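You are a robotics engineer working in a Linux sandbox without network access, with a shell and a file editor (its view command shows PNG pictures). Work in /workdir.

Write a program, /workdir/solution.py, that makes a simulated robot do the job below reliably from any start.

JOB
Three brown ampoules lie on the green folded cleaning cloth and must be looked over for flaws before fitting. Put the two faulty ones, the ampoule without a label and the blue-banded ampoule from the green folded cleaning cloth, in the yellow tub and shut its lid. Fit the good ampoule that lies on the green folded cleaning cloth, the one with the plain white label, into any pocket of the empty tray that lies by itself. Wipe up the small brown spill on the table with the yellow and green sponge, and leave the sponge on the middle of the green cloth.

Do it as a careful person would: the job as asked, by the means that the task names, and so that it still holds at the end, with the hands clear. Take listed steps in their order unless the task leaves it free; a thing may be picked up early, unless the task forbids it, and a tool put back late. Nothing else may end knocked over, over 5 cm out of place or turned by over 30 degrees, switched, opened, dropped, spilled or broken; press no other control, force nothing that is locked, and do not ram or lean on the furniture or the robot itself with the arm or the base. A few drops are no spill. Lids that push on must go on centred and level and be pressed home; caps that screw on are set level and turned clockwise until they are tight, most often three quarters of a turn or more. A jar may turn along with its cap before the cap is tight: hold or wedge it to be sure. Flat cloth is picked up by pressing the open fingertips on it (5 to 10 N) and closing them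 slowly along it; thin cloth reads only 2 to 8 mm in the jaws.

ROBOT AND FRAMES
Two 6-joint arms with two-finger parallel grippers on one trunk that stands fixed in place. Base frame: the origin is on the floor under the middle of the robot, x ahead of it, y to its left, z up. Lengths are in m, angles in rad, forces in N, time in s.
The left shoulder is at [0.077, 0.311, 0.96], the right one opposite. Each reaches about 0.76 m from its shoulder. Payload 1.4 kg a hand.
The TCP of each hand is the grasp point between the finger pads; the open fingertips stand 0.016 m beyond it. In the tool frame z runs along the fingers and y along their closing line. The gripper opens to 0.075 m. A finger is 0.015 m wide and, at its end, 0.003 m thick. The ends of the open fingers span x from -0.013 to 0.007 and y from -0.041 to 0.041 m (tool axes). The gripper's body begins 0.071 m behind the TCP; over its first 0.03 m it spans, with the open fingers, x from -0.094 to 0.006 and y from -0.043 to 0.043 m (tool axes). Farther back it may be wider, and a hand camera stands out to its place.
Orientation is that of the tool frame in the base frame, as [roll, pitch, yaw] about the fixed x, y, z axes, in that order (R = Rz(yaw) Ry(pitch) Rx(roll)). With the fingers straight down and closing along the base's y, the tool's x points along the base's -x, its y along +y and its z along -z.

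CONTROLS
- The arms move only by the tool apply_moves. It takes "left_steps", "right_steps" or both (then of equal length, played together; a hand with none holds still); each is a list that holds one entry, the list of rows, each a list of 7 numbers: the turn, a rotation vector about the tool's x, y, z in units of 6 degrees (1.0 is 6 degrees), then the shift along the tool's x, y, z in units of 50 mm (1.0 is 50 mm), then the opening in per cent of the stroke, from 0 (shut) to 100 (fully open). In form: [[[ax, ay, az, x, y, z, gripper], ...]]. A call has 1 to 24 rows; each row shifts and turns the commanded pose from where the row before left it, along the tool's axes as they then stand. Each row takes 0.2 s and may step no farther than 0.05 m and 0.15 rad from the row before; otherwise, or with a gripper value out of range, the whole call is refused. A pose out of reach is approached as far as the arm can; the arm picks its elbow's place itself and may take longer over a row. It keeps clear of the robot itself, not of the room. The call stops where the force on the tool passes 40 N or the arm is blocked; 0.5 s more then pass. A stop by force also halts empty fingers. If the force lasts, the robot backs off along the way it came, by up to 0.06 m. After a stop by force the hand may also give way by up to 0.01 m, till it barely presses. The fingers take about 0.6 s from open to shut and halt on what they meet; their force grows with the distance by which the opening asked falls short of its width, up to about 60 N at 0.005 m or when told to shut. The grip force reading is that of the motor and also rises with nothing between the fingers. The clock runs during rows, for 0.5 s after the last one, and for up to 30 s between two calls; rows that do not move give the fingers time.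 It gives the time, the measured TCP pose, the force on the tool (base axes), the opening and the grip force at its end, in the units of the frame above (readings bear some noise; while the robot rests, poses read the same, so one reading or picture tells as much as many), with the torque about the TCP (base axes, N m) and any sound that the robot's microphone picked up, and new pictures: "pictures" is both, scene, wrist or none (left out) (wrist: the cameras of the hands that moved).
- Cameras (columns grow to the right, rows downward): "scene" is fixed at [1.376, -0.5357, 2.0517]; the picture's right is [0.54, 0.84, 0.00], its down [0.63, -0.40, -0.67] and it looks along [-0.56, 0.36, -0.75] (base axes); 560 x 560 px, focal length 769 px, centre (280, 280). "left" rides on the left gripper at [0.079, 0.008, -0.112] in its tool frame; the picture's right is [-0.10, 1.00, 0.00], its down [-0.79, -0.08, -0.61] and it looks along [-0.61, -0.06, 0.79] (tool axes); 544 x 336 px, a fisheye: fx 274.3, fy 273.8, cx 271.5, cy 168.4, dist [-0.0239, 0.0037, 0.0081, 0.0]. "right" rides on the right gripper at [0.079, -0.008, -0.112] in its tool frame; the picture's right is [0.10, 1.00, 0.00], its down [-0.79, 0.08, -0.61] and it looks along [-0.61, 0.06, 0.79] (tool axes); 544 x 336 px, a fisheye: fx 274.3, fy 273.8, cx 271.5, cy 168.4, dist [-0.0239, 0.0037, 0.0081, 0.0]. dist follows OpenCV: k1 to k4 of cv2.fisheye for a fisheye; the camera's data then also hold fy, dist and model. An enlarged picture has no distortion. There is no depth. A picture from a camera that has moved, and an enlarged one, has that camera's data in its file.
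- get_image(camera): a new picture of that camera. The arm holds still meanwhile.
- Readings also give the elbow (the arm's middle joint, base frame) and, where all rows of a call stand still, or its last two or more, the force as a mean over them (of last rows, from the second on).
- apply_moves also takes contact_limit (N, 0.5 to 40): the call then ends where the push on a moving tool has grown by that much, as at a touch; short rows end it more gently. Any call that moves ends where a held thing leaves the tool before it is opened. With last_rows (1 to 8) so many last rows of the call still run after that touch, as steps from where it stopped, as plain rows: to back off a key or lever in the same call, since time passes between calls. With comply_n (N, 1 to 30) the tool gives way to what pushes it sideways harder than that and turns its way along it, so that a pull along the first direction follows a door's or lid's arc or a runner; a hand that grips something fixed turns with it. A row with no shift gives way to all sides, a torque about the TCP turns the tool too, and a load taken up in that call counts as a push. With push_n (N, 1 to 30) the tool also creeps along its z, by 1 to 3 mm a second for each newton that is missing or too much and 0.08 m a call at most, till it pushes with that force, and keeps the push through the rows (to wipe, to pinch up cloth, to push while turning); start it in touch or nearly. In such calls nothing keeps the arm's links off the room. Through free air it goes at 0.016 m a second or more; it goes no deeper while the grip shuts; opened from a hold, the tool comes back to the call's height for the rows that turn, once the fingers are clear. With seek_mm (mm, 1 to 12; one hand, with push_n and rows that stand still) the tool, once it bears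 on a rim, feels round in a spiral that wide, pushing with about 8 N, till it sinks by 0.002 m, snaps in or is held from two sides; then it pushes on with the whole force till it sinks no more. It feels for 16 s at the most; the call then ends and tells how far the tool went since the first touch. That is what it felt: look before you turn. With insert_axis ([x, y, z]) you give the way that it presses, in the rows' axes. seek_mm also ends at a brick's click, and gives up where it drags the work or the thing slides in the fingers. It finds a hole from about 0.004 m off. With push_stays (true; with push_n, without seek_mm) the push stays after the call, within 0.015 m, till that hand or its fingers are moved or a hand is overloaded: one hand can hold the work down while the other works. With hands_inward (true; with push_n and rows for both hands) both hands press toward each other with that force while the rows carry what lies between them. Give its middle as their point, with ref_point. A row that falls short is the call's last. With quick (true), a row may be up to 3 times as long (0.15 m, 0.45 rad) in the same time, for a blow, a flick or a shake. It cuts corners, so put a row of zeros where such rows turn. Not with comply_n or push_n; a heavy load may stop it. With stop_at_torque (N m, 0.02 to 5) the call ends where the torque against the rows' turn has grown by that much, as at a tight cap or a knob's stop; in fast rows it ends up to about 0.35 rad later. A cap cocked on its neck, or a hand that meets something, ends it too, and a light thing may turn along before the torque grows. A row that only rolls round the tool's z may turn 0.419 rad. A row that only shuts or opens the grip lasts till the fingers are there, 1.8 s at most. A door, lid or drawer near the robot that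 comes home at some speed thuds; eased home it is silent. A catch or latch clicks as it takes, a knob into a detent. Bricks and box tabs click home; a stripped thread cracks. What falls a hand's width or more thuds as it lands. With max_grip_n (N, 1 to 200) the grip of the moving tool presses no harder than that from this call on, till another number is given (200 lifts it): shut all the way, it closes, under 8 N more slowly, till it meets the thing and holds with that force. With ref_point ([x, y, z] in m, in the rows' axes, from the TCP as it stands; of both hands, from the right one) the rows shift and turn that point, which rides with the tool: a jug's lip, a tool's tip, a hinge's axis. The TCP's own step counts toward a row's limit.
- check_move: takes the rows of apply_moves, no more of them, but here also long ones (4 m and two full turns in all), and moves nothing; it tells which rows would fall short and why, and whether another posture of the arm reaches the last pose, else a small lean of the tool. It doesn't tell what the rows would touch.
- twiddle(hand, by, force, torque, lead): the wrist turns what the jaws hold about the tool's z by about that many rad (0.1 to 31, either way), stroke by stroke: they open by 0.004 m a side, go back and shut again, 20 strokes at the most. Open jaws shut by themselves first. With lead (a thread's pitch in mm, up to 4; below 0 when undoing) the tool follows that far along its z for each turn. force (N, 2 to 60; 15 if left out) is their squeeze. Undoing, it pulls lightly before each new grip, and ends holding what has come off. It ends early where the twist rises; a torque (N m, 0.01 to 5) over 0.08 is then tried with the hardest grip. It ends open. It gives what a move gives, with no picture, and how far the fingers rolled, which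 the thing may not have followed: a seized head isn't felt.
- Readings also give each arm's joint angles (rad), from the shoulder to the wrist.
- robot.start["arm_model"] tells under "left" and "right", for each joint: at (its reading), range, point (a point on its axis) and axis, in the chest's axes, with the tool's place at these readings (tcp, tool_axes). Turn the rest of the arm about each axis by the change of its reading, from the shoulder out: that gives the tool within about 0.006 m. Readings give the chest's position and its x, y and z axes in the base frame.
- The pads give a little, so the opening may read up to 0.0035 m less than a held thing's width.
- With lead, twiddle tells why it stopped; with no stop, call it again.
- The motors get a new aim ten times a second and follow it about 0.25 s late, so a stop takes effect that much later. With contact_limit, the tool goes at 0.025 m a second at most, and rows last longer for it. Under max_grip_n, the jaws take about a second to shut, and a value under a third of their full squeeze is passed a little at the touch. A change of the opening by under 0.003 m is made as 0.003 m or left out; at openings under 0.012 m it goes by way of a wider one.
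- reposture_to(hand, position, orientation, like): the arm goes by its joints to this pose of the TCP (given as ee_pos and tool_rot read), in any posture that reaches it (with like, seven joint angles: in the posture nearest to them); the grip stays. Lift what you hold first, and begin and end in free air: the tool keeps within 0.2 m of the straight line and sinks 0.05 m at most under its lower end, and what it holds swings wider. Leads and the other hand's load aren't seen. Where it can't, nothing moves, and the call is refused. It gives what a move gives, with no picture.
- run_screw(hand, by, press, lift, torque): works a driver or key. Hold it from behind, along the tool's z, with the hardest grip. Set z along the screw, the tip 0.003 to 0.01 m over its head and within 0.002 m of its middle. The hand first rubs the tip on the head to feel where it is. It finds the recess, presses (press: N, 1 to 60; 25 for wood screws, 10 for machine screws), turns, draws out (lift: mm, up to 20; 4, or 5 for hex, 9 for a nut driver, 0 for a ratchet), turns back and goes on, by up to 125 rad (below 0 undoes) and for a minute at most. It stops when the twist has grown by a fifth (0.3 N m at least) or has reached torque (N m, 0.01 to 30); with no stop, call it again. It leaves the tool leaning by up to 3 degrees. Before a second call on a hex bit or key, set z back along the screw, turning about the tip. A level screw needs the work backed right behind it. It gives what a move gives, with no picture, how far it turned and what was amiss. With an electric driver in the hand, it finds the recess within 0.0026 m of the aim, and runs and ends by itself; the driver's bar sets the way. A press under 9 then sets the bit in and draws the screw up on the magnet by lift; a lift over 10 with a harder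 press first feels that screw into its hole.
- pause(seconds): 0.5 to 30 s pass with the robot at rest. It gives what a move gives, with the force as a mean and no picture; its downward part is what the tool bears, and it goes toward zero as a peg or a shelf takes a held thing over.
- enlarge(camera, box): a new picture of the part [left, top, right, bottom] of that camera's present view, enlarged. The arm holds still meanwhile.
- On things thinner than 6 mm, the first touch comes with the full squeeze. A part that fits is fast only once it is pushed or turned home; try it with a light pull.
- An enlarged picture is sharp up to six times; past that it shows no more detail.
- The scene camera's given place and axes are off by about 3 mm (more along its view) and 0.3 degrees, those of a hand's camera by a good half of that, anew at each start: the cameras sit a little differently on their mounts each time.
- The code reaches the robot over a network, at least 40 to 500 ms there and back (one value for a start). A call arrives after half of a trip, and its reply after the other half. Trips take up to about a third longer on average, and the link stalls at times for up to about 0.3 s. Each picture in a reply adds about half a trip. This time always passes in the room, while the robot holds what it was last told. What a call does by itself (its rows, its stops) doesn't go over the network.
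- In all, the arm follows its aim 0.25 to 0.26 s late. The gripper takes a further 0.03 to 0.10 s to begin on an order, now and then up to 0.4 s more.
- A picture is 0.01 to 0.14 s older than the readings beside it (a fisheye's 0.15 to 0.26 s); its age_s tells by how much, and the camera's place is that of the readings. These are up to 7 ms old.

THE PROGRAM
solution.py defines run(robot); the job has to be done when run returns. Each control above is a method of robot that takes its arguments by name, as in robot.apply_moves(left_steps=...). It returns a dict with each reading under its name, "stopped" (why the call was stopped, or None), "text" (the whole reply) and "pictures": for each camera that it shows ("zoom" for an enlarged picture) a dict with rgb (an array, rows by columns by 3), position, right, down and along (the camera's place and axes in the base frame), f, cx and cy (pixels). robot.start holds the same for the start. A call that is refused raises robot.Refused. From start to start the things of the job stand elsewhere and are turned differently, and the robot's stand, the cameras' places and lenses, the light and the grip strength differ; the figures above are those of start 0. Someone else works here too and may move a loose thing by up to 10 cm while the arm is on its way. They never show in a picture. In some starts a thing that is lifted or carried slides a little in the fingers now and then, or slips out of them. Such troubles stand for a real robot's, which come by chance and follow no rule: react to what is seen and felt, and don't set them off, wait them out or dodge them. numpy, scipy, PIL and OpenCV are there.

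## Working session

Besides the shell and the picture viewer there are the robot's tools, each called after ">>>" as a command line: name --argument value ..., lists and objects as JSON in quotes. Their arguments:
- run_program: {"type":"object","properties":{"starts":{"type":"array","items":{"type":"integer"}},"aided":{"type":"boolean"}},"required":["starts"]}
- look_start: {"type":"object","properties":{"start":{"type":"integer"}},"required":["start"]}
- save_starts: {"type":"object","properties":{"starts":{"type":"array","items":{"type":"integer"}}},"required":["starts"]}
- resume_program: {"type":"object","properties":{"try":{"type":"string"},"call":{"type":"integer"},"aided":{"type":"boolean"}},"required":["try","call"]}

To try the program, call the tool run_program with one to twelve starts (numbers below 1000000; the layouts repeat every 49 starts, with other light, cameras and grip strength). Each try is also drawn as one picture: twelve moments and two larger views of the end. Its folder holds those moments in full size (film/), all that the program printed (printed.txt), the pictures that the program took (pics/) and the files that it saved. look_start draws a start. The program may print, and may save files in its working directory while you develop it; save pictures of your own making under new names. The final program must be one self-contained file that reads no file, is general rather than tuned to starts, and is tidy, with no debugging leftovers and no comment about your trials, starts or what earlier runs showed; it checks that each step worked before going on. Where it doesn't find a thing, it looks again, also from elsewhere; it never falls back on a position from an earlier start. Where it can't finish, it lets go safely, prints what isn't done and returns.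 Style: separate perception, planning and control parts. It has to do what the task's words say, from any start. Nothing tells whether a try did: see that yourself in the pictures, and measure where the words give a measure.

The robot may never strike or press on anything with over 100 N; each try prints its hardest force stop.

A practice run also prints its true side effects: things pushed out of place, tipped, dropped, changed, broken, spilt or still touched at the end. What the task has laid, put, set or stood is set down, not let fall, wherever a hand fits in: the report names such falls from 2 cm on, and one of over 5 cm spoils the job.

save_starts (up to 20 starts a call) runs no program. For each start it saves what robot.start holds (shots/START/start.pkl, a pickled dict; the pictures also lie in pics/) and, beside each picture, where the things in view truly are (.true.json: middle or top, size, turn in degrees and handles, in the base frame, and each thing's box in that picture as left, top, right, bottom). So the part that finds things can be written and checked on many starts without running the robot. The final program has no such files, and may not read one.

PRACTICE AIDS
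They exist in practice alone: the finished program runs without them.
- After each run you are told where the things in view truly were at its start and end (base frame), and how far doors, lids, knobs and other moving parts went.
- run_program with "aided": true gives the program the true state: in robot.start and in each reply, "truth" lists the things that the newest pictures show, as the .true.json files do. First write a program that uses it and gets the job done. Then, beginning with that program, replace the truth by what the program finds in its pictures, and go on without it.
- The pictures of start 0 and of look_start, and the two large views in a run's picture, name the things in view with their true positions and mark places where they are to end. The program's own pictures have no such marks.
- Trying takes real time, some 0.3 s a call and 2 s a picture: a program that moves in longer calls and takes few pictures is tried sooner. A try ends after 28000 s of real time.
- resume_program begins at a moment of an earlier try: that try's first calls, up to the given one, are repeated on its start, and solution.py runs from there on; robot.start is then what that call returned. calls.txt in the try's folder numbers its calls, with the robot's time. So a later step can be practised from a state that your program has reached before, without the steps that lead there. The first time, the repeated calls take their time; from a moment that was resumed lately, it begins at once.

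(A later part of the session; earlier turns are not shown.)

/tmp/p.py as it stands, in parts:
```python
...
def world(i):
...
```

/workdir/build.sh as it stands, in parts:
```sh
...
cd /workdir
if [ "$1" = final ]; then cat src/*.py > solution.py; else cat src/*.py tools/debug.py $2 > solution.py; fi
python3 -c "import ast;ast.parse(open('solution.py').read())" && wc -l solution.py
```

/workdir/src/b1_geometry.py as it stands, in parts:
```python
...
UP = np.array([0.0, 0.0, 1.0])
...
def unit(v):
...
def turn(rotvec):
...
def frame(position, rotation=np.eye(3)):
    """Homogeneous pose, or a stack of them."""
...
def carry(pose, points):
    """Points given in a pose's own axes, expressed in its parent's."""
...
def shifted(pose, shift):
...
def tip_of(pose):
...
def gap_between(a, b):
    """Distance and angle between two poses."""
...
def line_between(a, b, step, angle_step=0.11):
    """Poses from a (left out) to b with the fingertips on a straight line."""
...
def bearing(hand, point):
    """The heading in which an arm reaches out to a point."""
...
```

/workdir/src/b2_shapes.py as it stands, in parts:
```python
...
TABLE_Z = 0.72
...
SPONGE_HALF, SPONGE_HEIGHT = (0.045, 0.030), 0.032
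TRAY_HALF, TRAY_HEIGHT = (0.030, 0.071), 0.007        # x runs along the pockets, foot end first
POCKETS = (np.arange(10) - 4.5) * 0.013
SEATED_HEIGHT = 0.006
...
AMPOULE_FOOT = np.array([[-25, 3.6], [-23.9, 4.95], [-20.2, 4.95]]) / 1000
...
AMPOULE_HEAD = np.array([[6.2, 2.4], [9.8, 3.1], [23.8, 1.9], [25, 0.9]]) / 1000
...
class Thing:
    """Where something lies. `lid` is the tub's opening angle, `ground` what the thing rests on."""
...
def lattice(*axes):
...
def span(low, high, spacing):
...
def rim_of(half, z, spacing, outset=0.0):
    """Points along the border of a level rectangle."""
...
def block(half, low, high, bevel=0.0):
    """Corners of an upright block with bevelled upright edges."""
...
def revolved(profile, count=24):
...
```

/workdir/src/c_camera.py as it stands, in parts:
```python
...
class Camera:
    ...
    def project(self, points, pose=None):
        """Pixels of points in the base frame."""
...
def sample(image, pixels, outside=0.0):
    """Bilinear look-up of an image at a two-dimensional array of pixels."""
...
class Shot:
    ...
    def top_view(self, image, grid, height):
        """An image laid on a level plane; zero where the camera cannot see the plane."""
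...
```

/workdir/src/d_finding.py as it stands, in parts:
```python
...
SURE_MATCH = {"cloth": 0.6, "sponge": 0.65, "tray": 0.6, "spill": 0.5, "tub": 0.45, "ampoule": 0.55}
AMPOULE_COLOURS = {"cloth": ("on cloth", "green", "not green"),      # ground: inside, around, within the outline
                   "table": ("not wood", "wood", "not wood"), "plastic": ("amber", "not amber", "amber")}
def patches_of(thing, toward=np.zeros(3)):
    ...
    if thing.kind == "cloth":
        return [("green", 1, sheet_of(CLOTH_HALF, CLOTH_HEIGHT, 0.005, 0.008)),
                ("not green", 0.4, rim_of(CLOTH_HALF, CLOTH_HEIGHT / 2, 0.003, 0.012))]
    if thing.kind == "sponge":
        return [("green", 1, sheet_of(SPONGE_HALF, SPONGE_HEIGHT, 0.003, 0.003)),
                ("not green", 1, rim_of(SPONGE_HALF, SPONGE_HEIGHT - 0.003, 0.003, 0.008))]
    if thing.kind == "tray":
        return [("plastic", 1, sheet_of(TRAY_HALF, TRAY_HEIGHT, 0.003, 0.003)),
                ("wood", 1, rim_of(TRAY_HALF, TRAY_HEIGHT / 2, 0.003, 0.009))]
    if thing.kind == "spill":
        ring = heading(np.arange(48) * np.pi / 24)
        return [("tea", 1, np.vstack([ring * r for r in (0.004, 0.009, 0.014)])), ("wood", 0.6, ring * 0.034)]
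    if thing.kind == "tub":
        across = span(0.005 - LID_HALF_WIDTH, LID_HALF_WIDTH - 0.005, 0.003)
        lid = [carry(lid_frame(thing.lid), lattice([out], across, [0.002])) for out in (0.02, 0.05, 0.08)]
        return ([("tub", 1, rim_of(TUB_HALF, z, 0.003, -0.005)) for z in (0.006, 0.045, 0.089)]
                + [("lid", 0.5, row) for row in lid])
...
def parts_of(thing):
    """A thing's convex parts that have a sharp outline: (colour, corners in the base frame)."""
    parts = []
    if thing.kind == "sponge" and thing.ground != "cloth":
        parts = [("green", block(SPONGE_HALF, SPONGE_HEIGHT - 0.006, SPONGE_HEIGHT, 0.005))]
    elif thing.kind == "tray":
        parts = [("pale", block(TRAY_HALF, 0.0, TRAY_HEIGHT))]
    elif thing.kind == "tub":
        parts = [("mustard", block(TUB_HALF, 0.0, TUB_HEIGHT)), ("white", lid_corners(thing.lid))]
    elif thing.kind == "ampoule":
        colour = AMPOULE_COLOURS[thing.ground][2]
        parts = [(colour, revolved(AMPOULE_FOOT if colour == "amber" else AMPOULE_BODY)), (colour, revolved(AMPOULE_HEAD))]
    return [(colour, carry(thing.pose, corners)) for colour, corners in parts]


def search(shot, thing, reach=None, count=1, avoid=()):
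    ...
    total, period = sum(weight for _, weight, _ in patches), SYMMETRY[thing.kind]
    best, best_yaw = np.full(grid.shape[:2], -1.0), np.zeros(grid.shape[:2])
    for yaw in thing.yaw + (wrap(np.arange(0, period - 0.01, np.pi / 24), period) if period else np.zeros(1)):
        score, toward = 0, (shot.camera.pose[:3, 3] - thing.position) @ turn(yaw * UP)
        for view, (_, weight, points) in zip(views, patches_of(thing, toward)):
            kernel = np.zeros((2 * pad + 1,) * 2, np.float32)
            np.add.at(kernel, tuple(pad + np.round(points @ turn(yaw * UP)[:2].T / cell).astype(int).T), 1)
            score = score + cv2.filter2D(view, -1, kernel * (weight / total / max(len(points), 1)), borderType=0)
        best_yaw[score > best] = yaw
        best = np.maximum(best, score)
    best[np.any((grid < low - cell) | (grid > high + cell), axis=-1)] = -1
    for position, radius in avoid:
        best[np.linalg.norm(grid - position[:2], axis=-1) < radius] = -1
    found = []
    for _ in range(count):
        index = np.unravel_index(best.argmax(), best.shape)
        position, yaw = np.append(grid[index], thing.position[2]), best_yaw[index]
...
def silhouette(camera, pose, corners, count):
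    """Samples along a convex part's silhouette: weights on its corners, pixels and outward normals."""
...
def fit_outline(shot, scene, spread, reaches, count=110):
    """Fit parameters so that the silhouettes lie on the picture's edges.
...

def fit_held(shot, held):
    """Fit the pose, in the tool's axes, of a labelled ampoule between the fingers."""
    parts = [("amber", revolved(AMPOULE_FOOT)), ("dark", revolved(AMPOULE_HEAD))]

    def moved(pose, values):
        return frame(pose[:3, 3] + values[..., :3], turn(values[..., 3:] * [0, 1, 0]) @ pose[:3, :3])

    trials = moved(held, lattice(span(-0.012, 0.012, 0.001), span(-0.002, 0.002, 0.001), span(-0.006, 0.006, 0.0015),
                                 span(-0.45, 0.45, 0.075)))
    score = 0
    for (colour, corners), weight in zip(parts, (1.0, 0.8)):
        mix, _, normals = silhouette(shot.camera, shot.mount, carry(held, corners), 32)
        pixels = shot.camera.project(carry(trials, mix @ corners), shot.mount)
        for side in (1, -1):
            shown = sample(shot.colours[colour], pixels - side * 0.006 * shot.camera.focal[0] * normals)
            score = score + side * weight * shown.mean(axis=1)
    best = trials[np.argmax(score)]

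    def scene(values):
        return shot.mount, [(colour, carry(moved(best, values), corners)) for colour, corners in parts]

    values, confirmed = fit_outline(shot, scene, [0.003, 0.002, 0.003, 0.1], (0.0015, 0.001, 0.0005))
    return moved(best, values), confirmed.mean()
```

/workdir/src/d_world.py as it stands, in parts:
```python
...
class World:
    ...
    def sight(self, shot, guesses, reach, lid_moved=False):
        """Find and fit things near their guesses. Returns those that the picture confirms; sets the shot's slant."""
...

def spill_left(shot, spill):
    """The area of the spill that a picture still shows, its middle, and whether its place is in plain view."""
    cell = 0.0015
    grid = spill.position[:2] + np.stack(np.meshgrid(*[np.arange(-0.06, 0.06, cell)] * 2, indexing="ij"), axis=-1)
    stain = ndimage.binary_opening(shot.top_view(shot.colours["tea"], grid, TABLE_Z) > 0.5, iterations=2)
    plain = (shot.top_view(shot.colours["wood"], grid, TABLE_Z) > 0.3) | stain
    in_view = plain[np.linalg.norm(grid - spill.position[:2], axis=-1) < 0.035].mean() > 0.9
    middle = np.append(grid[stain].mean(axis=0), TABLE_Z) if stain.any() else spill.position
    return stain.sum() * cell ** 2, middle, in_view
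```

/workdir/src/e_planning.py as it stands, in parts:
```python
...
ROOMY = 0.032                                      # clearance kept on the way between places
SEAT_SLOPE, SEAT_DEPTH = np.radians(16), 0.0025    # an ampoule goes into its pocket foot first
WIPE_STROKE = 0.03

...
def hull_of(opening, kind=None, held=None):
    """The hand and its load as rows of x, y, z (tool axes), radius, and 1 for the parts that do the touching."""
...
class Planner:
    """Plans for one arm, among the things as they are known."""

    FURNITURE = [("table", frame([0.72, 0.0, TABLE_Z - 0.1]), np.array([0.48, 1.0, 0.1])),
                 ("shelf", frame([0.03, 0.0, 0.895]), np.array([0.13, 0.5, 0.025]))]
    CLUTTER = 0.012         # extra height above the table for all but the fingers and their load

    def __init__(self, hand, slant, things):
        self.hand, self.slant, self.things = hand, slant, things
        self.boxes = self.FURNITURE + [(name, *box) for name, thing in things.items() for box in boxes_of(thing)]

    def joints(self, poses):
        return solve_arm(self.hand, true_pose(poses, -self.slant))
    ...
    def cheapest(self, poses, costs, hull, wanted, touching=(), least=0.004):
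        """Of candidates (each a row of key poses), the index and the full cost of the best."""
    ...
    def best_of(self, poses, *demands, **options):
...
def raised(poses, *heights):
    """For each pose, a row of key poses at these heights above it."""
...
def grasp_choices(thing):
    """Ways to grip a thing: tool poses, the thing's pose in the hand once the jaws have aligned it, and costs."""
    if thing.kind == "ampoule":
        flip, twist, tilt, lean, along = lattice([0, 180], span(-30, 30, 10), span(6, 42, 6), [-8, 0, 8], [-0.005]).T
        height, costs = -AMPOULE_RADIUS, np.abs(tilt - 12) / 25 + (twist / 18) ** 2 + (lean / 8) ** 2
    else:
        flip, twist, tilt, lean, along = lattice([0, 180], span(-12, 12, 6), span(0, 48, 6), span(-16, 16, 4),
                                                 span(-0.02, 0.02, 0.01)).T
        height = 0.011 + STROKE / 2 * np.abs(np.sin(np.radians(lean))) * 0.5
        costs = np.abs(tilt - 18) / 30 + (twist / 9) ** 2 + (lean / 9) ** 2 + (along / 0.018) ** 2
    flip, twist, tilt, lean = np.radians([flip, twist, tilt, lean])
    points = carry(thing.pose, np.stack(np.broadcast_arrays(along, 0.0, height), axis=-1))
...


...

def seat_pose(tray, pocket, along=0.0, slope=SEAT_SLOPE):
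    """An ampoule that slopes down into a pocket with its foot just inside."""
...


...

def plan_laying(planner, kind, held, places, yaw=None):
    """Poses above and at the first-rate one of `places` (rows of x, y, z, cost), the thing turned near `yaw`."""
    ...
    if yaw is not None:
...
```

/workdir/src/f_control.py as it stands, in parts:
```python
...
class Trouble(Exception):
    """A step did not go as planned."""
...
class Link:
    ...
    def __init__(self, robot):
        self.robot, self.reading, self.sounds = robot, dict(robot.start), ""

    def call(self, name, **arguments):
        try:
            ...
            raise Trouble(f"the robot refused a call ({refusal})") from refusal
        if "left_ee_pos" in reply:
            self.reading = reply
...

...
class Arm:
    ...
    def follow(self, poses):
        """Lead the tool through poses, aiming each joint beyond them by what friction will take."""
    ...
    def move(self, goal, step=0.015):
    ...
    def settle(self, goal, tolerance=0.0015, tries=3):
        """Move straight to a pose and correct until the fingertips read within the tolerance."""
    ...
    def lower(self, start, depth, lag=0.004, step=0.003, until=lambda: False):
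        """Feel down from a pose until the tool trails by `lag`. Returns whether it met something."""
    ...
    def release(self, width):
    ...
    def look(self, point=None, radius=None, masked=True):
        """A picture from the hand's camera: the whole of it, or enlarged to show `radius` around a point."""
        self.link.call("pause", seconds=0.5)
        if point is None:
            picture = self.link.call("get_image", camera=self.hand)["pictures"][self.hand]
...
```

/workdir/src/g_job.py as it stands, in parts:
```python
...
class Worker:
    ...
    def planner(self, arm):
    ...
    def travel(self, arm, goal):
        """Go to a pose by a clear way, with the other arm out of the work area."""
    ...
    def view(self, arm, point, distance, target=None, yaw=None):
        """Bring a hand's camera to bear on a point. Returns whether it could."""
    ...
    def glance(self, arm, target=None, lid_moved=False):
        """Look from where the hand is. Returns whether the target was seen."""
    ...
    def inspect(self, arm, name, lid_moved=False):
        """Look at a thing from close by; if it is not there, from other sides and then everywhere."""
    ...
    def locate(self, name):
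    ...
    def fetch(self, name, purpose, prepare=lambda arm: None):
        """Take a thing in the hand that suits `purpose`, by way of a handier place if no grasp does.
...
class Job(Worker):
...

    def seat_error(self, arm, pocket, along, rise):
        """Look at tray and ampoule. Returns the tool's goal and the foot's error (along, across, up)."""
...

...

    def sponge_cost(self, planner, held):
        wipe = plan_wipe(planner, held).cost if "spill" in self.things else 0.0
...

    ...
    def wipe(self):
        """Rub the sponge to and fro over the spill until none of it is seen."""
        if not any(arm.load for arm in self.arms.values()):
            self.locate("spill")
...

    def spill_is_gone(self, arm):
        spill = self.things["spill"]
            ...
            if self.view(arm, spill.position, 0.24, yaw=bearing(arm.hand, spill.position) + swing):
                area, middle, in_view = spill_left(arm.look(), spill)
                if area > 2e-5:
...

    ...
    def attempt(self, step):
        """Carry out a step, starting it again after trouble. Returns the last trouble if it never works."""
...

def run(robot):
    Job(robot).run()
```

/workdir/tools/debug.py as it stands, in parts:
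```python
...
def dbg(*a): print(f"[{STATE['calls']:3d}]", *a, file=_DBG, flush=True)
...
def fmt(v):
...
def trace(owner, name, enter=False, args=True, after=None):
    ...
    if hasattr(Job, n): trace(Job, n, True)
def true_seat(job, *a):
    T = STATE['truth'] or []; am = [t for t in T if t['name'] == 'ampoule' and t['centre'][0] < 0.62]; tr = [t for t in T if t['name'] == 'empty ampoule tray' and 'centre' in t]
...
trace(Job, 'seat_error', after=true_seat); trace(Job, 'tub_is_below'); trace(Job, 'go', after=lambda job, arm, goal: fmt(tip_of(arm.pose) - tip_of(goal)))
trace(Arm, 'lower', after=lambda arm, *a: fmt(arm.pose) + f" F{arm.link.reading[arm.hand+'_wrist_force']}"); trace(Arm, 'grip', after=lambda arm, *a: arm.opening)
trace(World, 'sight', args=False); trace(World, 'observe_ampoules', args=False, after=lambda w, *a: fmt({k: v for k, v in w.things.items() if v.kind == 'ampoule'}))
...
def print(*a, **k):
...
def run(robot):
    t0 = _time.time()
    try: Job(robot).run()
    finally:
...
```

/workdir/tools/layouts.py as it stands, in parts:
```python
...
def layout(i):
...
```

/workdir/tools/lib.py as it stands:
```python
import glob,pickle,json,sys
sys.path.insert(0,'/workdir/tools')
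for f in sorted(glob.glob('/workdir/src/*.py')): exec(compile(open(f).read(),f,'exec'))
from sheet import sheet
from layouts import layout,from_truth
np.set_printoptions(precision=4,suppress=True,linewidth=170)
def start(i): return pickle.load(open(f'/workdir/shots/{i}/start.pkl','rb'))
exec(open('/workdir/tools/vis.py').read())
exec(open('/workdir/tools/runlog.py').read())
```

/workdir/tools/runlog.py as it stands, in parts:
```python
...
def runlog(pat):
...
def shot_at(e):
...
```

View /tmp/v.png

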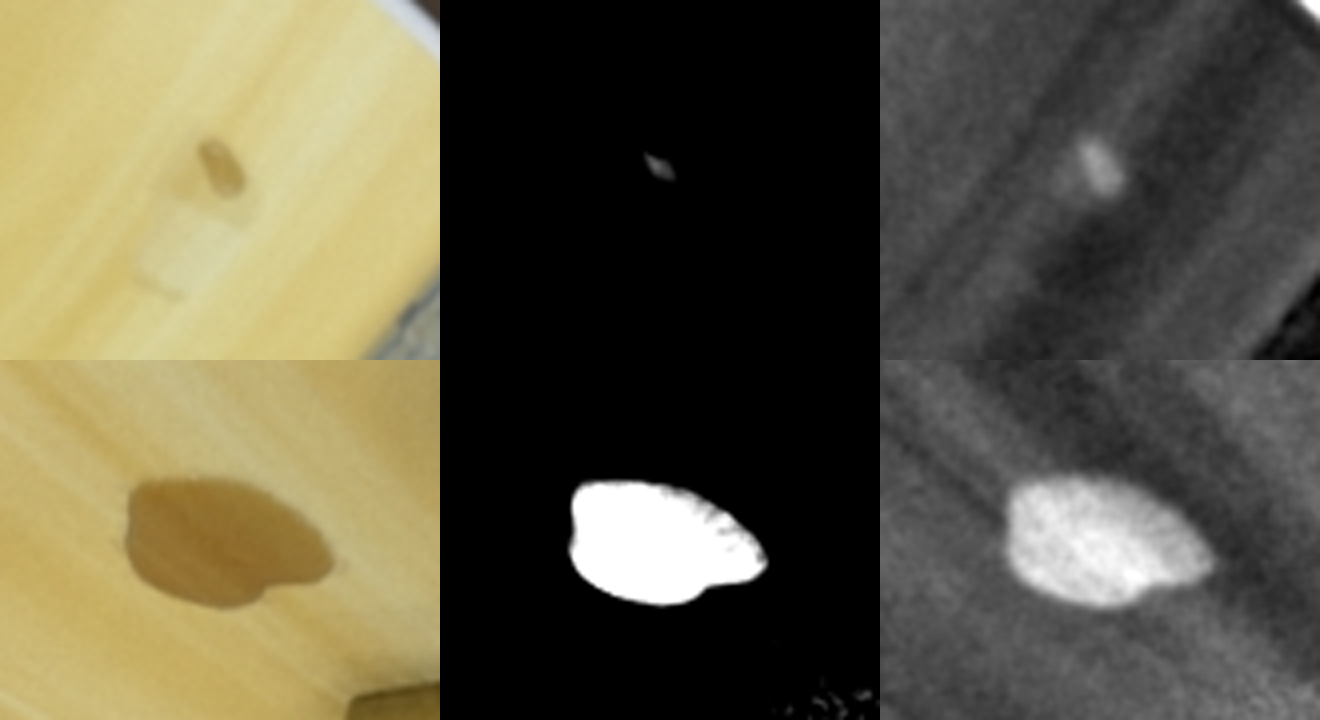

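```bash
cd /workdir && python3 - <<'E'
import re
def sub(f,a,b,n=1):
    s=open(f).read(); assert s.count(a)>=1,(f,a); open(f,'w').write(s.replace(a,b) if n==0 else s.replace(a,b,n))
def between(f,a,b,new):
    s=open(f).read(); i=s.index(a); j=s.index(b,i) if b else len(s); open(f,'w').write(s[:i]+new+s[j:])
open('/tmp/ed.py','w').write('''
def sub(f,a,b,n=1):
    f='/workdir/'+f; s=open(f).read(); assert s.count(a)>=1,(f,a); open(f,'w').write(s.replace(a,b) if n==0 else s.replace(a,b,n))
def between(f,a,b,new):
    f='/workdir/'+f; s=open(f).read(); i=s.index(a); j=s.index(b,i) if b else len(s); open(f,'w').write(s[:i]+new+s[j:])
''')
sub('src/b2_shapes.py','TRAY_HALF, TRAY_HEIGHT = (0.030, 0.071), 0.007        # x runs along the pockets, foot end first','TRAY_HALF, TRAY_HEIGHT, TRAY_SKIRT = (0.030, 0.071), 0.007, 0.002      # x runs along the pockets, foot end first')
sub('src/d_finding.py','block(TRAY_HALF, 0.0, TRAY_HEIGHT)','block(TRAY_HALF, TRAY_HEIGHT - TRAY_SKIRT, TRAY_HEIGHT)')
sub('src/d_finding.py','rim_of(TRAY_HALF, TRAY_HEIGHT / 2, 0.003, 0.009)','rim_of(TRAY_HALF, TRAY_HEIGHT, 0.003, 0.009)')
sub('src/d_finding.py','''        best_yaw[score > best] = yaw''','''        if thing.kind == "tub" and reach:       # with its lid down it looks much the same from all sides
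            score = score - 0.05 * abs(yaw - thing.yaw)
        best_yaw[score > best] = yaw''')
between('src/d_finding.py','def fit_held',None,'''def fit_ampoule(shot, lens, guess, play, head_colour):
    """Fit a labelled ampoule by its foot and head. `lens` (the camera's pose) and `guess` share their axes.

    `play` tells how far the guess may be off along x, y and z and about y. Returns the pose and its quality.
    """
    parts = [("amber", revolved(AMPOULE_FOOT)), (head_colour, revolved(AMPOULE_HEAD))]

    def moved(pose, values):
        return frame(pose[:3, 3] + values[..., :3], turn(values[..., 3:] * [0, 1, 0]) @ pose[:3, :3])

    trials = moved(guess, lattice(*(span(-most, most, step) for most, step in zip(play, (0.001, 0.001, 0.0015, 0.075)))))
    score = 0
    for (colour, corners), weight in zip(parts, (1.0, 0.8)):
        mix, _, normals = silhouette(shot.camera, lens, carry(guess, corners), 32)
        pixels = shot.camera.project(carry(trials, mix @ corners), lens)
        for side in (1, -1):
            shown = sample(shot.colours[colour], pixels - side * 0.006 * shot.camera.focal[0] * normals)
            score = score + side * weight * shown.mean(axis=1)
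    best = trials[np.argmax(score)]

    def scene(values):
        return lens, [(colour, carry(moved(best, values), corners)) for colour, corners in parts]

    values, confirmed = fit_outline(shot, scene, np.clip(play, 1e-5, [0.003, 0.002, 0.003, 0.1]), (0.0015, 0.001, 0.0005))
    return moved(best, values), confirmed.mean()


def fit_held(shot, held):
    """The pose, in the tool's axes, of the ampoule between the fingers, and the fit's quality."""
    pose, quality = fit_ampoule(shot, shot.mount, held, (0.012, 0.002, 0.006, 0.45), "dark")
    return shifted(pose, (pose[:3, 3] - shot.mount[:3, 3]) * RIM_SWELL), quality


def fit_seated(shot, tray, pocket):
    """Whether an ampoule lies flat in this pocket of the tray; None if the picture does not tell."""
    lens, seat = np.linalg.inv(tray.pose) @ shot.camera.pose, frame([0, pocket, SEATED_HEIGHT])
    pose, quality = fit_ampoule(shot, lens, seat, (0.012, 0.003, 0.0, 0.2), "amber")
    return pose, quality
''')
sub('src/d_finding.py','''AMPOULE_COLOURS =''','''RIM_SWELL = 0.025       # the glass's glow makes an ampoule look this much nearer than it is
AMPOULE_COLOURS =''')
between('src/d_world.py','def spill_left',None,'''def spill_left(shot, spill):
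    """The area of the spill that a picture still shows, its middle, and whether its place is in plain view."""
    cell = 0.002
    grid = spill.position[:2] + np.stack(np.meshgrid(*[span(-0.08, 0.08, cell)] * 2, indexing="ij"), axis=-1)
    tea, wood = (shot.top_view(shot.colours[colour], grid, TABLE_Z) > 0.4 for colour in ("tea", "wood"))
    bare = ndimage.binary_fill_holes(ndimage.binary_opening(wood | tea))
    red, _, light = (view - ndimage.median_filter(view, 17) for view in
                     (shot.top_view(tone, grid, TABLE_Z) for tone in np.moveaxis(shot.tones, -1, 0)))
    away = np.linalg.norm(grid - spill.position[:2], axis=-1)
    stain = (tea | (light < -0.09) & (red > 0.03)) & ndimage.binary_erosion(bare, iterations=3) & (away < 0.055)
    stain = ndimage.binary_opening(stain, np.ones((2, 2)))
    middle = np.append(grid[stain].mean(axis=0), TABLE_Z) if stain.any() else spill.position
    return stain.sum() * cell ** 2, middle, bare[away < 0.04].mean() > 0.97
''')
# planning
sub('src/e_planning.py','''SEAT_SLOPE, SEAT_DEPTH = np.radians(16), 0.0025    # an ampoule goes into its pocket foot first
WIPE_STROKE = 0.03''','''HEEL = 0.0239                                      # from an ampoule's middle to the edge of its foot
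WIPE_PATH = np.array([[0, 0], [0, 1], [0, -1], [1, -1], [1, 1], [-1, 1], [-1, -1], [0, -1], [0, 1], [0, -1], [0, 0]])
WIPE_HALF = (0.014, 0.034)''')
sub('src/e_planning.py','''                 ("shelf", frame([0.03, 0.0, 0.895]), np.array([0.13, 0.5, 0.025]))]''','''                 ("shelf", frame([0.03, 0.0, 0.895]), np.array([0.13, 0.5, 0.025])),
                 ("trunk", frame([0.03, 0.0, 0.45]), np.array([0.127, 0.25, 0.45]))]''')
sub('src/e_planning.py','[-8, 0, 8], [-0.005]).T','[-8, 0, 8], [-0.003]).T')
sub('src/e_planning.py','np.abs(tilt - 12) / 25','np.abs(tilt - 8) / 25')
between('src/e_planning.py','def seat_pose','def plan_laying','''def heel_of(pose):
    """The lowest point of an ampoule that slopes down toward its foot."""
    axis = pose[:3, 0]
    return pose[:3, 3] - HEEL * axis - 0.005 * unit(UP - axis[2] * axis)


def seat_pose(tray, heel, slope):
    """An ampoule that slopes down along the pockets, with its lowest point at `heel` in the tray's axes."""
    pose = frame(np.zeros(3), turn([0, -slope, 0]))
    return tray.pose @ shifted(pose, heel - heel_of(pose))


def choose_pocket(planner, held):
    """The pocket and the ampoule's slope that the arm serves most easily, and the cost of that."""
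    if held[0, 0] > 0:                      # the foot has to point at the camera
        return None, None, np.inf
    pockets, slopes = lattice(POCKETS, np.radians([22, 18, 14])).T
    poses = np.array([seat_pose(planner.things["tray"], [-0.028, pocket, 0.004], slope)
                      for pocket, slope in zip(pockets, slopes)]) @ np.linalg.inv(held)
    costs = (pockets / 0.06) ** 2 + 15 * (slopes.max() - slopes)
    chosen, cost = planner.cheapest(raised(poses, 0.03, 0), costs, hull_of(0.016, "ampoule", held), 0.015, ("table", "tray"))
    return pockets[chosen], slopes[chosen], cost


def plan_wipe(planner, held):
    """A pose above the spill, then the corners of the sponge's way over it."""
    spill, turns = planner.things["spill"], np.radians(span(-105, 105, 15))
    yaws = bearing(planner.hand, spill.position) + turns + np.pi * (held[0, 0] > 0)
    way = frame([[0, 0, 0.035], *np.column_stack([WIPE_PATH * WIPE_HALF, np.zeros(len(WIPE_PATH))])])
    keys = frame(spill.position, turn(yaws[:, None] * UP))[:, None] @ way @ np.linalg.inv(held)
    return planner.best_of(keys, 0.4 * np.abs(turns), hull_of(0.04, "sponge", held), 0.02, ("table",))


''')
# control
sub('src/f_control.py','''        self.robot, self.reading, self.sounds = robot, dict(robot.start), ""''','''        self.robot, self.reading, self.sounds, self.at_rest = robot, dict(robot.start), "", True''')
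sub('src/f_control.py','''        if "left_ee_pos" in reply:''','''        self.at_rest = name != "apply_moves"
        if "left_ee_pos" in reply:''')
sub('src/f_control.py','''        self.link.call("pause", seconds=0.5)
        if point is None:''','''        if not self.link.at_rest:
            self.link.call("pause", seconds=0.5)
        if point is None:''')
# job
between('src/g_job.py','    def seat_error','    def sponge_cost','''    def sight_tray(self, arm):
        """Look closely at the tray below the hand."""
        shot = arm.look(self.things["tray"].position, 0.12)
        found = self.world.sight(shot, {"tray": self.things["tray"]}, 0.03)
        if not found:
            raise Trouble("the tray is no longer where it was")
        self.things["tray"], arm.slant = found["tray"], shot.slant

    def sight_heel(self, arm):
        """Look at the tray and the held ampoule. Returns the ampoule's lowest point in the tray's axes."""
        name, kind, held = arm.load
        self.sight_tray(arm)
        fitted, quality = fit_held(arm.look((arm.pose @ held)[:3, 3], 0.032, masked=False), held)
        if quality > 0.5:
            arm.load = (name, kind, fitted)
        return heel_of(np.linalg.inv(self.things["tray"].pose) @ arm.pose @ arm.load[2])

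    def lead_into_pocket(self, arm, pocket, slope):
        """Dip the ampoule's foot into a pocket and draw it back to the pocket's end. Returns the pocket."""
        entry, home, pulls = -0.018, -0.0228, 0

        def goal(along, height):
            return seat_pose(self.things["tray"], [along, pocket, height], slope) @ np.linalg.inv(arm.load[2])

        for _ in range(18):
            along, across, height = self.sight_heel(arm)
            if height < 0.009:
                pocket = POCKETS[np.argmin(np.abs(POCKETS - across))]
            aside, square = abs(across - pocket), gap_between(arm.pose, goal(along, height))[1] < 0.05
            if height < 0.0055 and aside < 0.002:
                if along < home or pulls == 4:
                    return pocket
                arm.move(goal(home - 0.004, 0.0032 + 0.0004 * pulls), 0.003)
                pulls += 1
            elif square and aside < 0.0016 and abs(along - entry) < 0.004 and height < 0.014:
                arm.move(goal(entry, 0.0032), 0.003)
            else:
                arm.settle(goal(entry, 0.0105 if height < 0.02 else 0.015), 0.001)
        raise Trouble("the ampoule's foot did not find a pocket")

    def fit_good_ampoule(self):
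        """Put the ampoule into a pocket foot first, let the rest of it sink in, and see that it lies flat."""
        arm = self.fetch("plain", lambda planner, held: choose_pocket(planner, held)[-1],
                         lambda arm: self.inspect(arm, "tray"))
        pocket, slope, _ = choose_pocket(self.planner(arm), arm.load[2])
        self.travel(arm, seat_pose(self.things["tray"], [-0.018, pocket, 0.028], slope) @ np.linalg.inv(arm.load[2]))
        before = self.things["tray"].position
        if not self.glance(arm, "tray") or np.linalg.norm(self.things["tray"].position - before) > 0.03:
            self.inspect(arm, "tray")
            raise Trouble("the tray is no longer where it was")
        pocket, tray = self.lead_into_pocket(arm, pocket, slope), self.things["tray"]
        self.things["plain"] = Thing("ampoule", carry(tray.pose, [0, pocket, SEATED_HEIGHT]), tray.yaw, ground="plastic")
        arm.release(0.02)
        arm.move(shifted(arm.pose, 0.035 * UP), 0.007)
        self.check_seat(arm, pocket)

    def check_seat(self, arm, pocket):
        self.sight_tray(arm)
        shot = arm.look(carry(self.things["tray"].pose, [0, pocket, SEATED_HEIGHT]), 0.04)
        pose, quality = fit_seated(shot, self.things["tray"], pocket)
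        dbg('SEAT', fmt(pose[:3, 3] - [0, pocket, 0]), np.degrees(np.arcsin(pose[2, 0])), quality, true_seat(self))

''')
between('src/g_job.py','        if not any(arm.load for arm in self.arms.values()):','    def spill_is_gone','''        arm = self.fetch("sponge", self.sponge_cost, lambda arm: self.inspect(arm, "spill"))
        for _ in range(4):
            plan = plan_wipe(self.planner(arm), arm.load[2])
            if not plan:
                raise Trouble("the spill is out of reach")
            above, on = plan.poses[:2]
            self.travel(arm, above)
            arm.settle(shifted(on, 0.012 * UP), 0.003)
            if not arm.lower(shifted(on, 0.012 * UP), 0.036):
                raise Trouble("the sponge did not meet the table")
            corners = shifted(plan.poses[1:], ((tip_of(arm.pose) - tip_of(on))[2] - 0.004) * UP)
            arm.follow(np.concatenate([line_between(a, b, 0.01) for a, b in zip(corners, corners[1:])]))
            arm.move(above, 0.01)
            if self.spill_is_gone(arm):
                del self.things["spill"]
                return
        raise Trouble("some of the spill is left")

''')
sub('src/g_job.py','''        arm = self.fetch("sponge", self.sponge_cost, lambda''','''        if "spill" not in self.things:
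            self.locate("spill")
        arm = self.fetch("sponge", self.sponge_cost, lambda''')
sub('src/g_job.py','spill_left(arm.look(), spill)','spill_left(arm.look(spill.position, 0.12), spill)')
between('tools/debug.py','def true_seat','trace(Arm, \'lower\'','''def true_seat(job, arm=None):
    T = STATE['truth'] or []; am = [t for t in T if t['name'] == 'ampoule' and t['centre'][0] < 0.62]; tr = [t for t in T if t['name'] == 'empty ampoule tray' and 'centre' in t and t['centre'][2] < 0.726]
    s = ''
    if arm:
        est = carry(np.linalg.inv(job.things['tray'].pose), (arm.pose @ arm.load[2])[:3, 3]); h = arm.load[2]
        s = f"est {fmt(est)} held {fmt(h[:3,3])} {np.degrees(np.arctan2(-h[2,0],-h[0,0])):.0f}"
    if am and tr:
        true = np.subtract(am[0]['centre'], [*tr[0]['centre'][:2], 0.72]) @ turn(np.radians(tr[0]['yaw'] + 90) * UP)
        s += f" TRUE {fmt(true)} tray {fmt(np.array(tr[0]['centre'][:2]))}" + (f" ERR {fmt(true - est)}" if arm else '')
    return s
trace(Job, 'sight_heel', after=true_seat); trace(Job, 'tub_is_below'); trace(Job, 'go', after=lambda job, arm, goal: fmt(tip_of(arm.pose) - tip_of(goal)))
''')
sub('tools/debug.py','''    try: Job(robot).run()''','''    try: MAIN(Job(robot))''')
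sub('tools/debug.py','''def run(robot):''','''def MAIN(job): job.run()
def run(robot):''')
E
cat > /tmp/x.py <<'E'
def MAIN(job):
    for step in (job.take_stock, job.fit_good_ampoule, job.wipe, job.rest_sponge, job.clear_hands):
        print(step.__name__, job.attempt(step))
E
cat > /tmp/a.py <<'E'
exec(open('/workdir/tools/lib.py').read())
L=runlog('016')
for i,p in ((118,[0.342,-0.234,0.72]),(118,[0.33,-0.21,0.72]),(118,[0.40,-0.25,0.72]),(23,[0.34,-0.23,0.72]),(21,[0.33,-0.13,0.72])): print(spill_left(shot_at(L[i]),Thing('spill',np.array(p))))
E
python3 /tmp/a.py; ./build.sh dev /tmp/x.py; python3 - <<'E'
exec(open('/workdir/tools/lib.py').read())
for i in range(49):
    l=layout(i); print(i,{k:(np.round(v,2).tolist()) for k,v in l.items() if k in ('cloth',)} if isinstance(l,dict) else l, end='; ') if i<2 else None
E
cat tools/layouts.py
```

```text
(np.float64(0.000168), array([ 0.3174, -0.2049,  0.72  ]), np.True_)
(np.float64(0.000168), array([ 0.3174, -0.2049,  0.72  ]), np.True_)
(np.float64(0.0), array([ 0.4 , -0.25,  0.72]), np.False_)
(np.float64(0.002324), array([ 0.3386, -0.2295,  0.72  ]), np.True_)
(np.float64(0.0), array([ 0.33, -0.13,  0.72]), np.False_)
1772 solution.py
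0 {'cloth': [0.49, 0.17]}; 1 {'cloth': [0.44, 0.17]}; import json,numpy as np,glob
def layout(i):
    T=[]
    for c in ('scene','left','right'): T+=json.load(open(f'/workdir/shots/{i}/pics/000_{c}.true.json'))['things']
    return from_truth(T)
def from_truth(T):
    g=lambda n,k=None:next((x for x in T if x['name']==n and (k is None or k in x)),None)
    L={}
    lid=g('reject tub lid')
    if lid:
        a=np.array(lid['axis']); back=np.array([a[1],-a[0]]); back/=np.linalg.norm(back)
        t=g('yellow reject tub','top'); c=g('yellow reject tub','centre')
        xy=np.array(t['top'][:2]) if t else np.array(c['centre'][:2]) if c else np.array(lid['pivot'][:2])-0.045*back
        L['tub']=(xy[0],xy[1],np.arctan2(back[1],back[0])); L['lid']=lid
    c=g('folded cleaning cloth')
    if c: L['cloth']=np.array(c['centre'][:2]); 
    t=g('empty ampoule tray','centre') or g('empty ampoule tray','top')
    if t: L['tray']=np.array((t.get('centre') or t['top'])[:2])
    s=g('sponge')
    if s:
        k=np.array(s['corners']); e=max((k[1]-k[0],k[2]-k[1]),key=lambda v:np.linalg.norm(v[:2])); L['sponge']=(s['centre'][0],s['centre'][1],np.arctan2(e[1],e[0])); L['sponge_raw']=s
    return L
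```

>>> run_program --starts '[88,62,49,72]' --aided true

```text
start 88: the program ran to its end; ended at 543 s after 435 calls; force stops 0; side effects: none; picture: runs/018_start88/film.png
truly, at the start (base frame, m): unlabelled ampoule middle [0.396, 0.22, 0.745], turned -90.0 degrees; yellow reject tub top [0.547, -0.047, 0.723], turned 89.0 degrees; blue-banded ampoule middle [0.396, 0.17, 0.745], turned -90.0 degrees; reject tub lid middle [0.477, -0.046, 0.856], turned to 120.2 degrees (shut 0.0, open 125.0); ampoule middle [0.396, 0.115, 0.745], turned -90.0 degrees; empty ampoule tray top [0.34, -0.03, 0.721], turned -90.0 degrees; sponge middle [0.455, -0.184, 0.736]; folded cleaning cloth middle [0.39, 0.17, 0.73], turned -90.0 degrees; empty ampoule tray middle [0.34, -0.03, 0.723], turned -90.0 degrees; yellow reject tub middle [0.548, -0.047, 0.767], turned 89.0 degrees
truly, at the end (base frame, m): unlabelled ampoule middle [0.396, 0.219, 0.745], turned -90.0 degrees; yellow reject tub top [0.547, -0.047, 0.723], turned 89.0 degrees; blue-banded ampoule middle [0.396, 0.169, 0.745], turned -90.0 degrees; reject tub lid middle [0.477, -0.046, 0.856], turned to 120.2 degrees (shut 0.0, open 125.0); ampoule middle [0.321, -0.022, 0.726], turned -89.0 degrees; empty ampoule tray top [0.323, -0.028, 0.721], turned -89.0 degrees; sponge middle [0.411, -0.199, 0.736]; folded cleaning cloth middle [0.39, 0.169, 0.73], turned -90.0 degrees; long carton flap middle [0.546, 0.628, 0.874], turned to 128.0 degrees (shut 0.0, open 170.0); short carton flap middle [0.414, 0.791, 0.824], turned to 3.9 degrees (shut 0.0, open 170.0); carton side panel middle [0.555, -0.432, 0.73], turned to 1.2 degrees (shut 86.0, open 0.0); carton end flap middle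 [0.567, -0.521, 0.721], turned to 90.0 degrees (shut 0.0, open 92.0); carton front panel middle [0.587, -0.44, 0.738], turned to 1.2 degrees (shut 86.0, open 0.0)
truly, parts that move: reject tub lid turns from 0 (shut) to 125 (open) degrees: 120.2 at the start, 120.2 to 120.2 on the way, 120.2 at the end; long carton flap turns from 0 (shut) to 170 (open) degrees: 128 at the start, 128 to 128 on the way, 128 at the end; short carton flap turns from 0 (shut) to 170 (open) degrees: 3.9 at the start, 3.9 to 3.9 on the way, 3.9 at the end; carton side panel turns from 86 (shut) to 0 (open) degrees: 1.2 at the start, 1.2 to 86 on the way, 1.2 at the end; carton end flap turns from 0 (shut) to 92 (open) degrees: 90 at the start, 90 to 90 on the way, 90 at the end; carton front panel turns from 86 (shut) to 0 (open) degrees: 1.2 at the start, 1.2 to 86 on the way, 1.2 at the end; carton end flap turns from 0 (shut) to 92 (open) degrees: 0 at the start, 0 to 0 on the way, 0 at the end; carton side panel turns from 86 (shut) to 0 (open) degrees: 86 at the start, 86 to 86 on the way, 86 at the end
g None
g None
g None
  trouble: the cloth is out of reach
  trouble: no arm can carry it there
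  trouble: no arm can carry it there
  trouble: no arm can carry it there
  trouble: no arm can carry it there
g no arm can carry it there
clear_hands None

start 62: the program ran to its end; ended at 280 s after 197 calls; force stops 0; side effects: none; picture: runs/018_start62/film.png
truly, at the start (base frame, m): unlabelled ampoule middle [0.396, 0.22, 0.745], turned -90.0 degrees; blue-banded ampoule middle [0.396, 0.17, 0.745], turned -90.0 degrees; reject tub lid middle [0.655, -0.032, 0.856], turned to 120.2 degrees (shut 0.0, open 125.0); ampoule middle [0.396, 0.115, 0.745], turned -90.0 degrees; empty ampoule tray top [0.34, -0.03, 0.721], turned -90.0 degrees; sponge middle [0.548, -0.211, 0.736]; folded cleaning cloth middle [0.39, 0.17, 0.73], turned -90.0 degrees; empty ampoule tray middle [0.34, -0.03, 0.723], turned -90.0 degrees; yellow reject tub middle [0.584, -0.04, 0.767], turned -84.0 degrees
truly, at the end (base frame, m): unlabelled ampoule middle [0.387, 0.226, 0.746], turned -90.0 degrees; yellow reject tub top [0.585, -0.04, 0.723], turned -84.0 degrees; blue-banded ampoule middle [0.399, 0.175, 0.745], turned 92.0 degrees; reject tub lid middle [0.655, -0.032, 0.856], turned to 120.2 degrees (shut 0.0, open 125.0); ampoule middle [0.319, -0.019, 0.726], turned -93.0 degrees; empty ampoule tray top [0.319, -0.026, 0.721], turned -93.0 degrees; sponge middle [0.407, 0.195, 0.764]; folded cleaning cloth middle [0.39, 0.173, 0.73], turned -91.0 degrees; carton side panel middle [0.555, -0.432, 0.73], turned to 1.2 degrees (shut 86.0, open 0.0); carton front panel middle [0.587, -0.44, 0.738], turned to 1.2 degrees (shut 86.0, open 0.0)
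truly, parts that move: reject tub lid turns from 0 (shut) to 125 (open) degrees: 120.2 at the start, 120.2 to 120.2 on the way, 120.2 at the end; long carton flap turns from 0 (shut) to 170 (open) degrees: 128 at the start, 128 to 128 on the way, 128 at the end; short carton flap turns from 0 (shut) to 170 (open) degrees: 3.9 at the start, 3.9 to 3.9 on the way, 3.9 at the end; carton side panel turns from 86 (shut) to 0 (open) degrees: 1.2 at the start, 1.2 to 86 on the way, 1.2 at the end; carton end flap turns from 0 (shut) to 92 (open) degrees: 90 at the start, 0 to 90 on the way, 90 at the end; carton front panel turns from 86 (shut) to 0 (open) degrees: 1.2 at the start, 1.2 to 86 on the way, 1.2 at the end; carton side panel turns from 86 (shut) to 0 (open) degrees: 86 at the start, 86 to 86 on the way, 86 at the end; carton side panel turns from 86 (shut) to 0 (open) degrees: 1.2 at the start, 1.2 to 1.2 on the way, 1.2 at the end
g None
g None
g None
  trouble: the sponge lies off the middle of the cloth
  trouble: the sponge lies off the middle of the cloth
g None
clear_hands None

start 49: the program ran to its end; ended at 264 s after 158 calls; force stops 0; side effects: sponge was laid on the spill, not wiped over it; picture: runs/018_start49/film.png
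truly, at the start (base frame, m): unlabelled ampoule middle [0.496, 0.22, 0.745], turned -90.0 degrees; yellow reject tub top [0.569, -0.073, 0.723], turned -173.0 degrees; blue-banded ampoule middle [0.496, 0.17, 0.745], turned -90.0 degrees; reject tub lid middle [0.578, -0.143, 0.856], turned to 120.2 degrees (shut 0.0, open 125.0); ampoule middle [0.496, 0.115, 0.745], turned -90.0 degrees; empty ampoule tray top [0.44, -0.03, 0.721], turned -90.0 degrees; sponge middle [0.578, -0.192, 0.736]; folded cleaning cloth middle [0.49, 0.17, 0.73], turned -90.0 degrees; empty ampoule tray middle [0.44, -0.03, 0.723], turned -90.0 degrees; yellow reject tub middle [0.569, -0.072, 0.767], turned -173.0 degrees; long carton flap middle [0.646, 0.628, 0.874], turned to 128.0 degrees (shut 0.0, open 170.0)
truly, at the end (base frame, m): unlabelled ampoule middle [0.496, 0.219, 0.745], turned -90.0 degrees; blue-banded ampoule middle [0.496, 0.169, 0.745], turned -90.0 degrees; reject tub lid middle [0.578, -0.143, 0.856], turned to 120.2 degrees (shut 0.0, open 125.0); ampoule middle [0.436, -0.034, 0.726], turned -89.0 degrees; empty ampoule tray top [0.437, -0.027, 0.721], turned -90.0 degrees; sponge middle [0.578, -0.192, 0.736]; folded cleaning cloth middle [0.49, 0.169, 0.73], turned -90.0 degrees; long carton flap middle [0.646, 0.628, 0.874], turned to 128.0 degrees (shut 0.0, open 170.0)
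truly, parts that move: reject tub lid turns from 0 (shut) to 125 (open) degrees: 120.2 at the start, 120.2 to 120.2 on the way, 120.2 at the end; long carton flap turns from 0 (shut) to 170 (open) degrees: 128 at the start, 128 to 128 on the way, 128 at the end; carton side panel turns from 86 (shut) to 0 (open) degrees: 1.2 at the start, 1.2 to 86 on the way, 86 at the end; carton front panel turns from 86 (shut) to 0 (open) degrees: 1.2 at the start, 1.2 to 86 on the way, 1.2 at the end; short carton flap turns from 0 (shut) to 170 (open) degrees: 3.9 at the start, 3.9 to 3.9 on the way, 3.9 at the end; carton side panel turns from 86 (shut) to 0 (open) degrees: 1.2 at the start, 1.2 to 1.2 on the way, 1.2 at the end; carton front panel turns from 86 (shut) to 0 (open) degrees: 1.2 at the start, 1.2 to 1.2 on the way, 1.2 at the end; carton end flap turns from 0 (shut) to 92 (open) degrees: 0 at the start, 0 to 0 on the way, 0 at the end
g None
g None
  trouble: the sponge is no longer where it was
  trouble: the sponge is no longer where it was
  trouble: the sponge is no longer where it was
  trouble: the sponge is no longer where it was
  trouble: the sponge is no longer where it was
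g the sponge is no longer where it was
  trouble: the sponge is no longer where it was
  trouble: the sponge is no longer where it was
  trouble: the sponge is no longer where it was
  trouble: the sponge is no longer where it was
  trouble: the sponge is no longer where it was
g the sponge is no longer where it was
clear_hands None

start 72: the program ran to its end; ended at 165 s after 118 calls; force stops 0; side effects: none; picture: runs/018_start72/film.png
truly, at the start (base frame, m): unlabelled ampoule middle [0.396, 0.22, 0.745], turned -90.0 degrees; blue-banded ampoule middle [0.396, 0.17, 0.745], turned -90.0 degrees; reject tub lid middle [0.62, -0.001, 0.856], turned to 120.2 degrees (shut 0.0, open 125.0); ampoule middle [0.396, 0.115, 0.745], turned -90.0 degrees; empty ampoule tray top [0.34, -0.03, 0.721], turned -90.0 degrees; sponge middle [0.549, -0.202, 0.736]; folded cleaning cloth middle [0.39, 0.17, 0.73], turned -90.0 degrees; empty ampoule tray middle [0.34, -0.03, 0.723], turned -90.0 degrees; long carton flap middle [0.546, 0.628, 0.874], turned to 128.0 degrees (shut 0.0, open 170.0); yellow reject tub middle [0.55, -0.011, 0.767], turned -82.0 degrees; short carton flap middle [0.414, 0.791, 0.824], turned to 3.9 degrees (shut 0.0, open 170.0)
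truly, at the end (base frame, m): unlabelled ampoule middle [0.396, 0.22, 0.745], turned -90.0 degrees; yellow reject tub top [0.551, -0.011, 0.723], turned -82.0 degrees; blue-banded ampoule middle [0.396, 0.178, 0.745], turned -98.0 degrees; reject tub lid middle [0.62, -0.001, 0.856], turned to 120.2 degrees (shut 0.0, open 125.0); ampoule middle [0.322, -0.019, 0.726], turned -87.0 degrees; empty ampoule tray top [0.322, -0.025, 0.721], turned -88.0 degrees; sponge middle [0.404, 0.158, 0.762]; folded cleaning cloth middle [0.39, 0.171, 0.73], turned -90.0 degrees; long carton flap middle [0.546, 0.628, 0.874], turned to 128.0 degrees (shut 0.0, open 170.0); carton side panel middle [0.555, -0.432, 0.73], turned to 1.2 degrees (shut 86.0, open 0.0); carton end flap middle [0.567, -0.521, 0.721], turned to 90.0 degrees (shut 0.0, open 92.0); carton front panel middle [0.587, -0.44, 0.738], turned to 1.2 degrees (shut 86.0, open 0.0)
truly, parts that move: reject tub lid turns from 0 (shut) to 125 (open) degrees: 120.2 at the start, 120.2 to 120.2 on the way, 120.2 at the end; long carton flap turns from 0 (shut) to 170 (open) degrees: 128 at the start, 128 to 128 on the way, 128 at the end; short carton flap turns from 0 (shut) to 170 (open) degrees: 3.9 at the start, 3.9 to 3.9 on the way, 3.9 at the end; carton side panel turns from 86 (shut) to 0 (open) degrees: 1.2 at the start, 1.2 to 86 on the way, 1.2 at the end; carton end flap turns from 0 (shut) to 92 (open) degrees: 90 at the start, 0 to 90 on the way, 90 at the end; carton front panel turns from 86 (shut) to 0 (open) degrees: 1.2 at the start, 1.2 to 86 on the way, 1.2 at the end; carton side panel turns from 86 (shut) to 0 (open) degrees: 86 at the start, 86 to 86 on the way, 86 at the end; carton side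 panel turns from 86 (shut) to 0 (open) degrees: 1.2 at the start, 1.2 to 1.2 on the way, 1.2 at the end
g None
g None
g None
g None
clear_hands None
```

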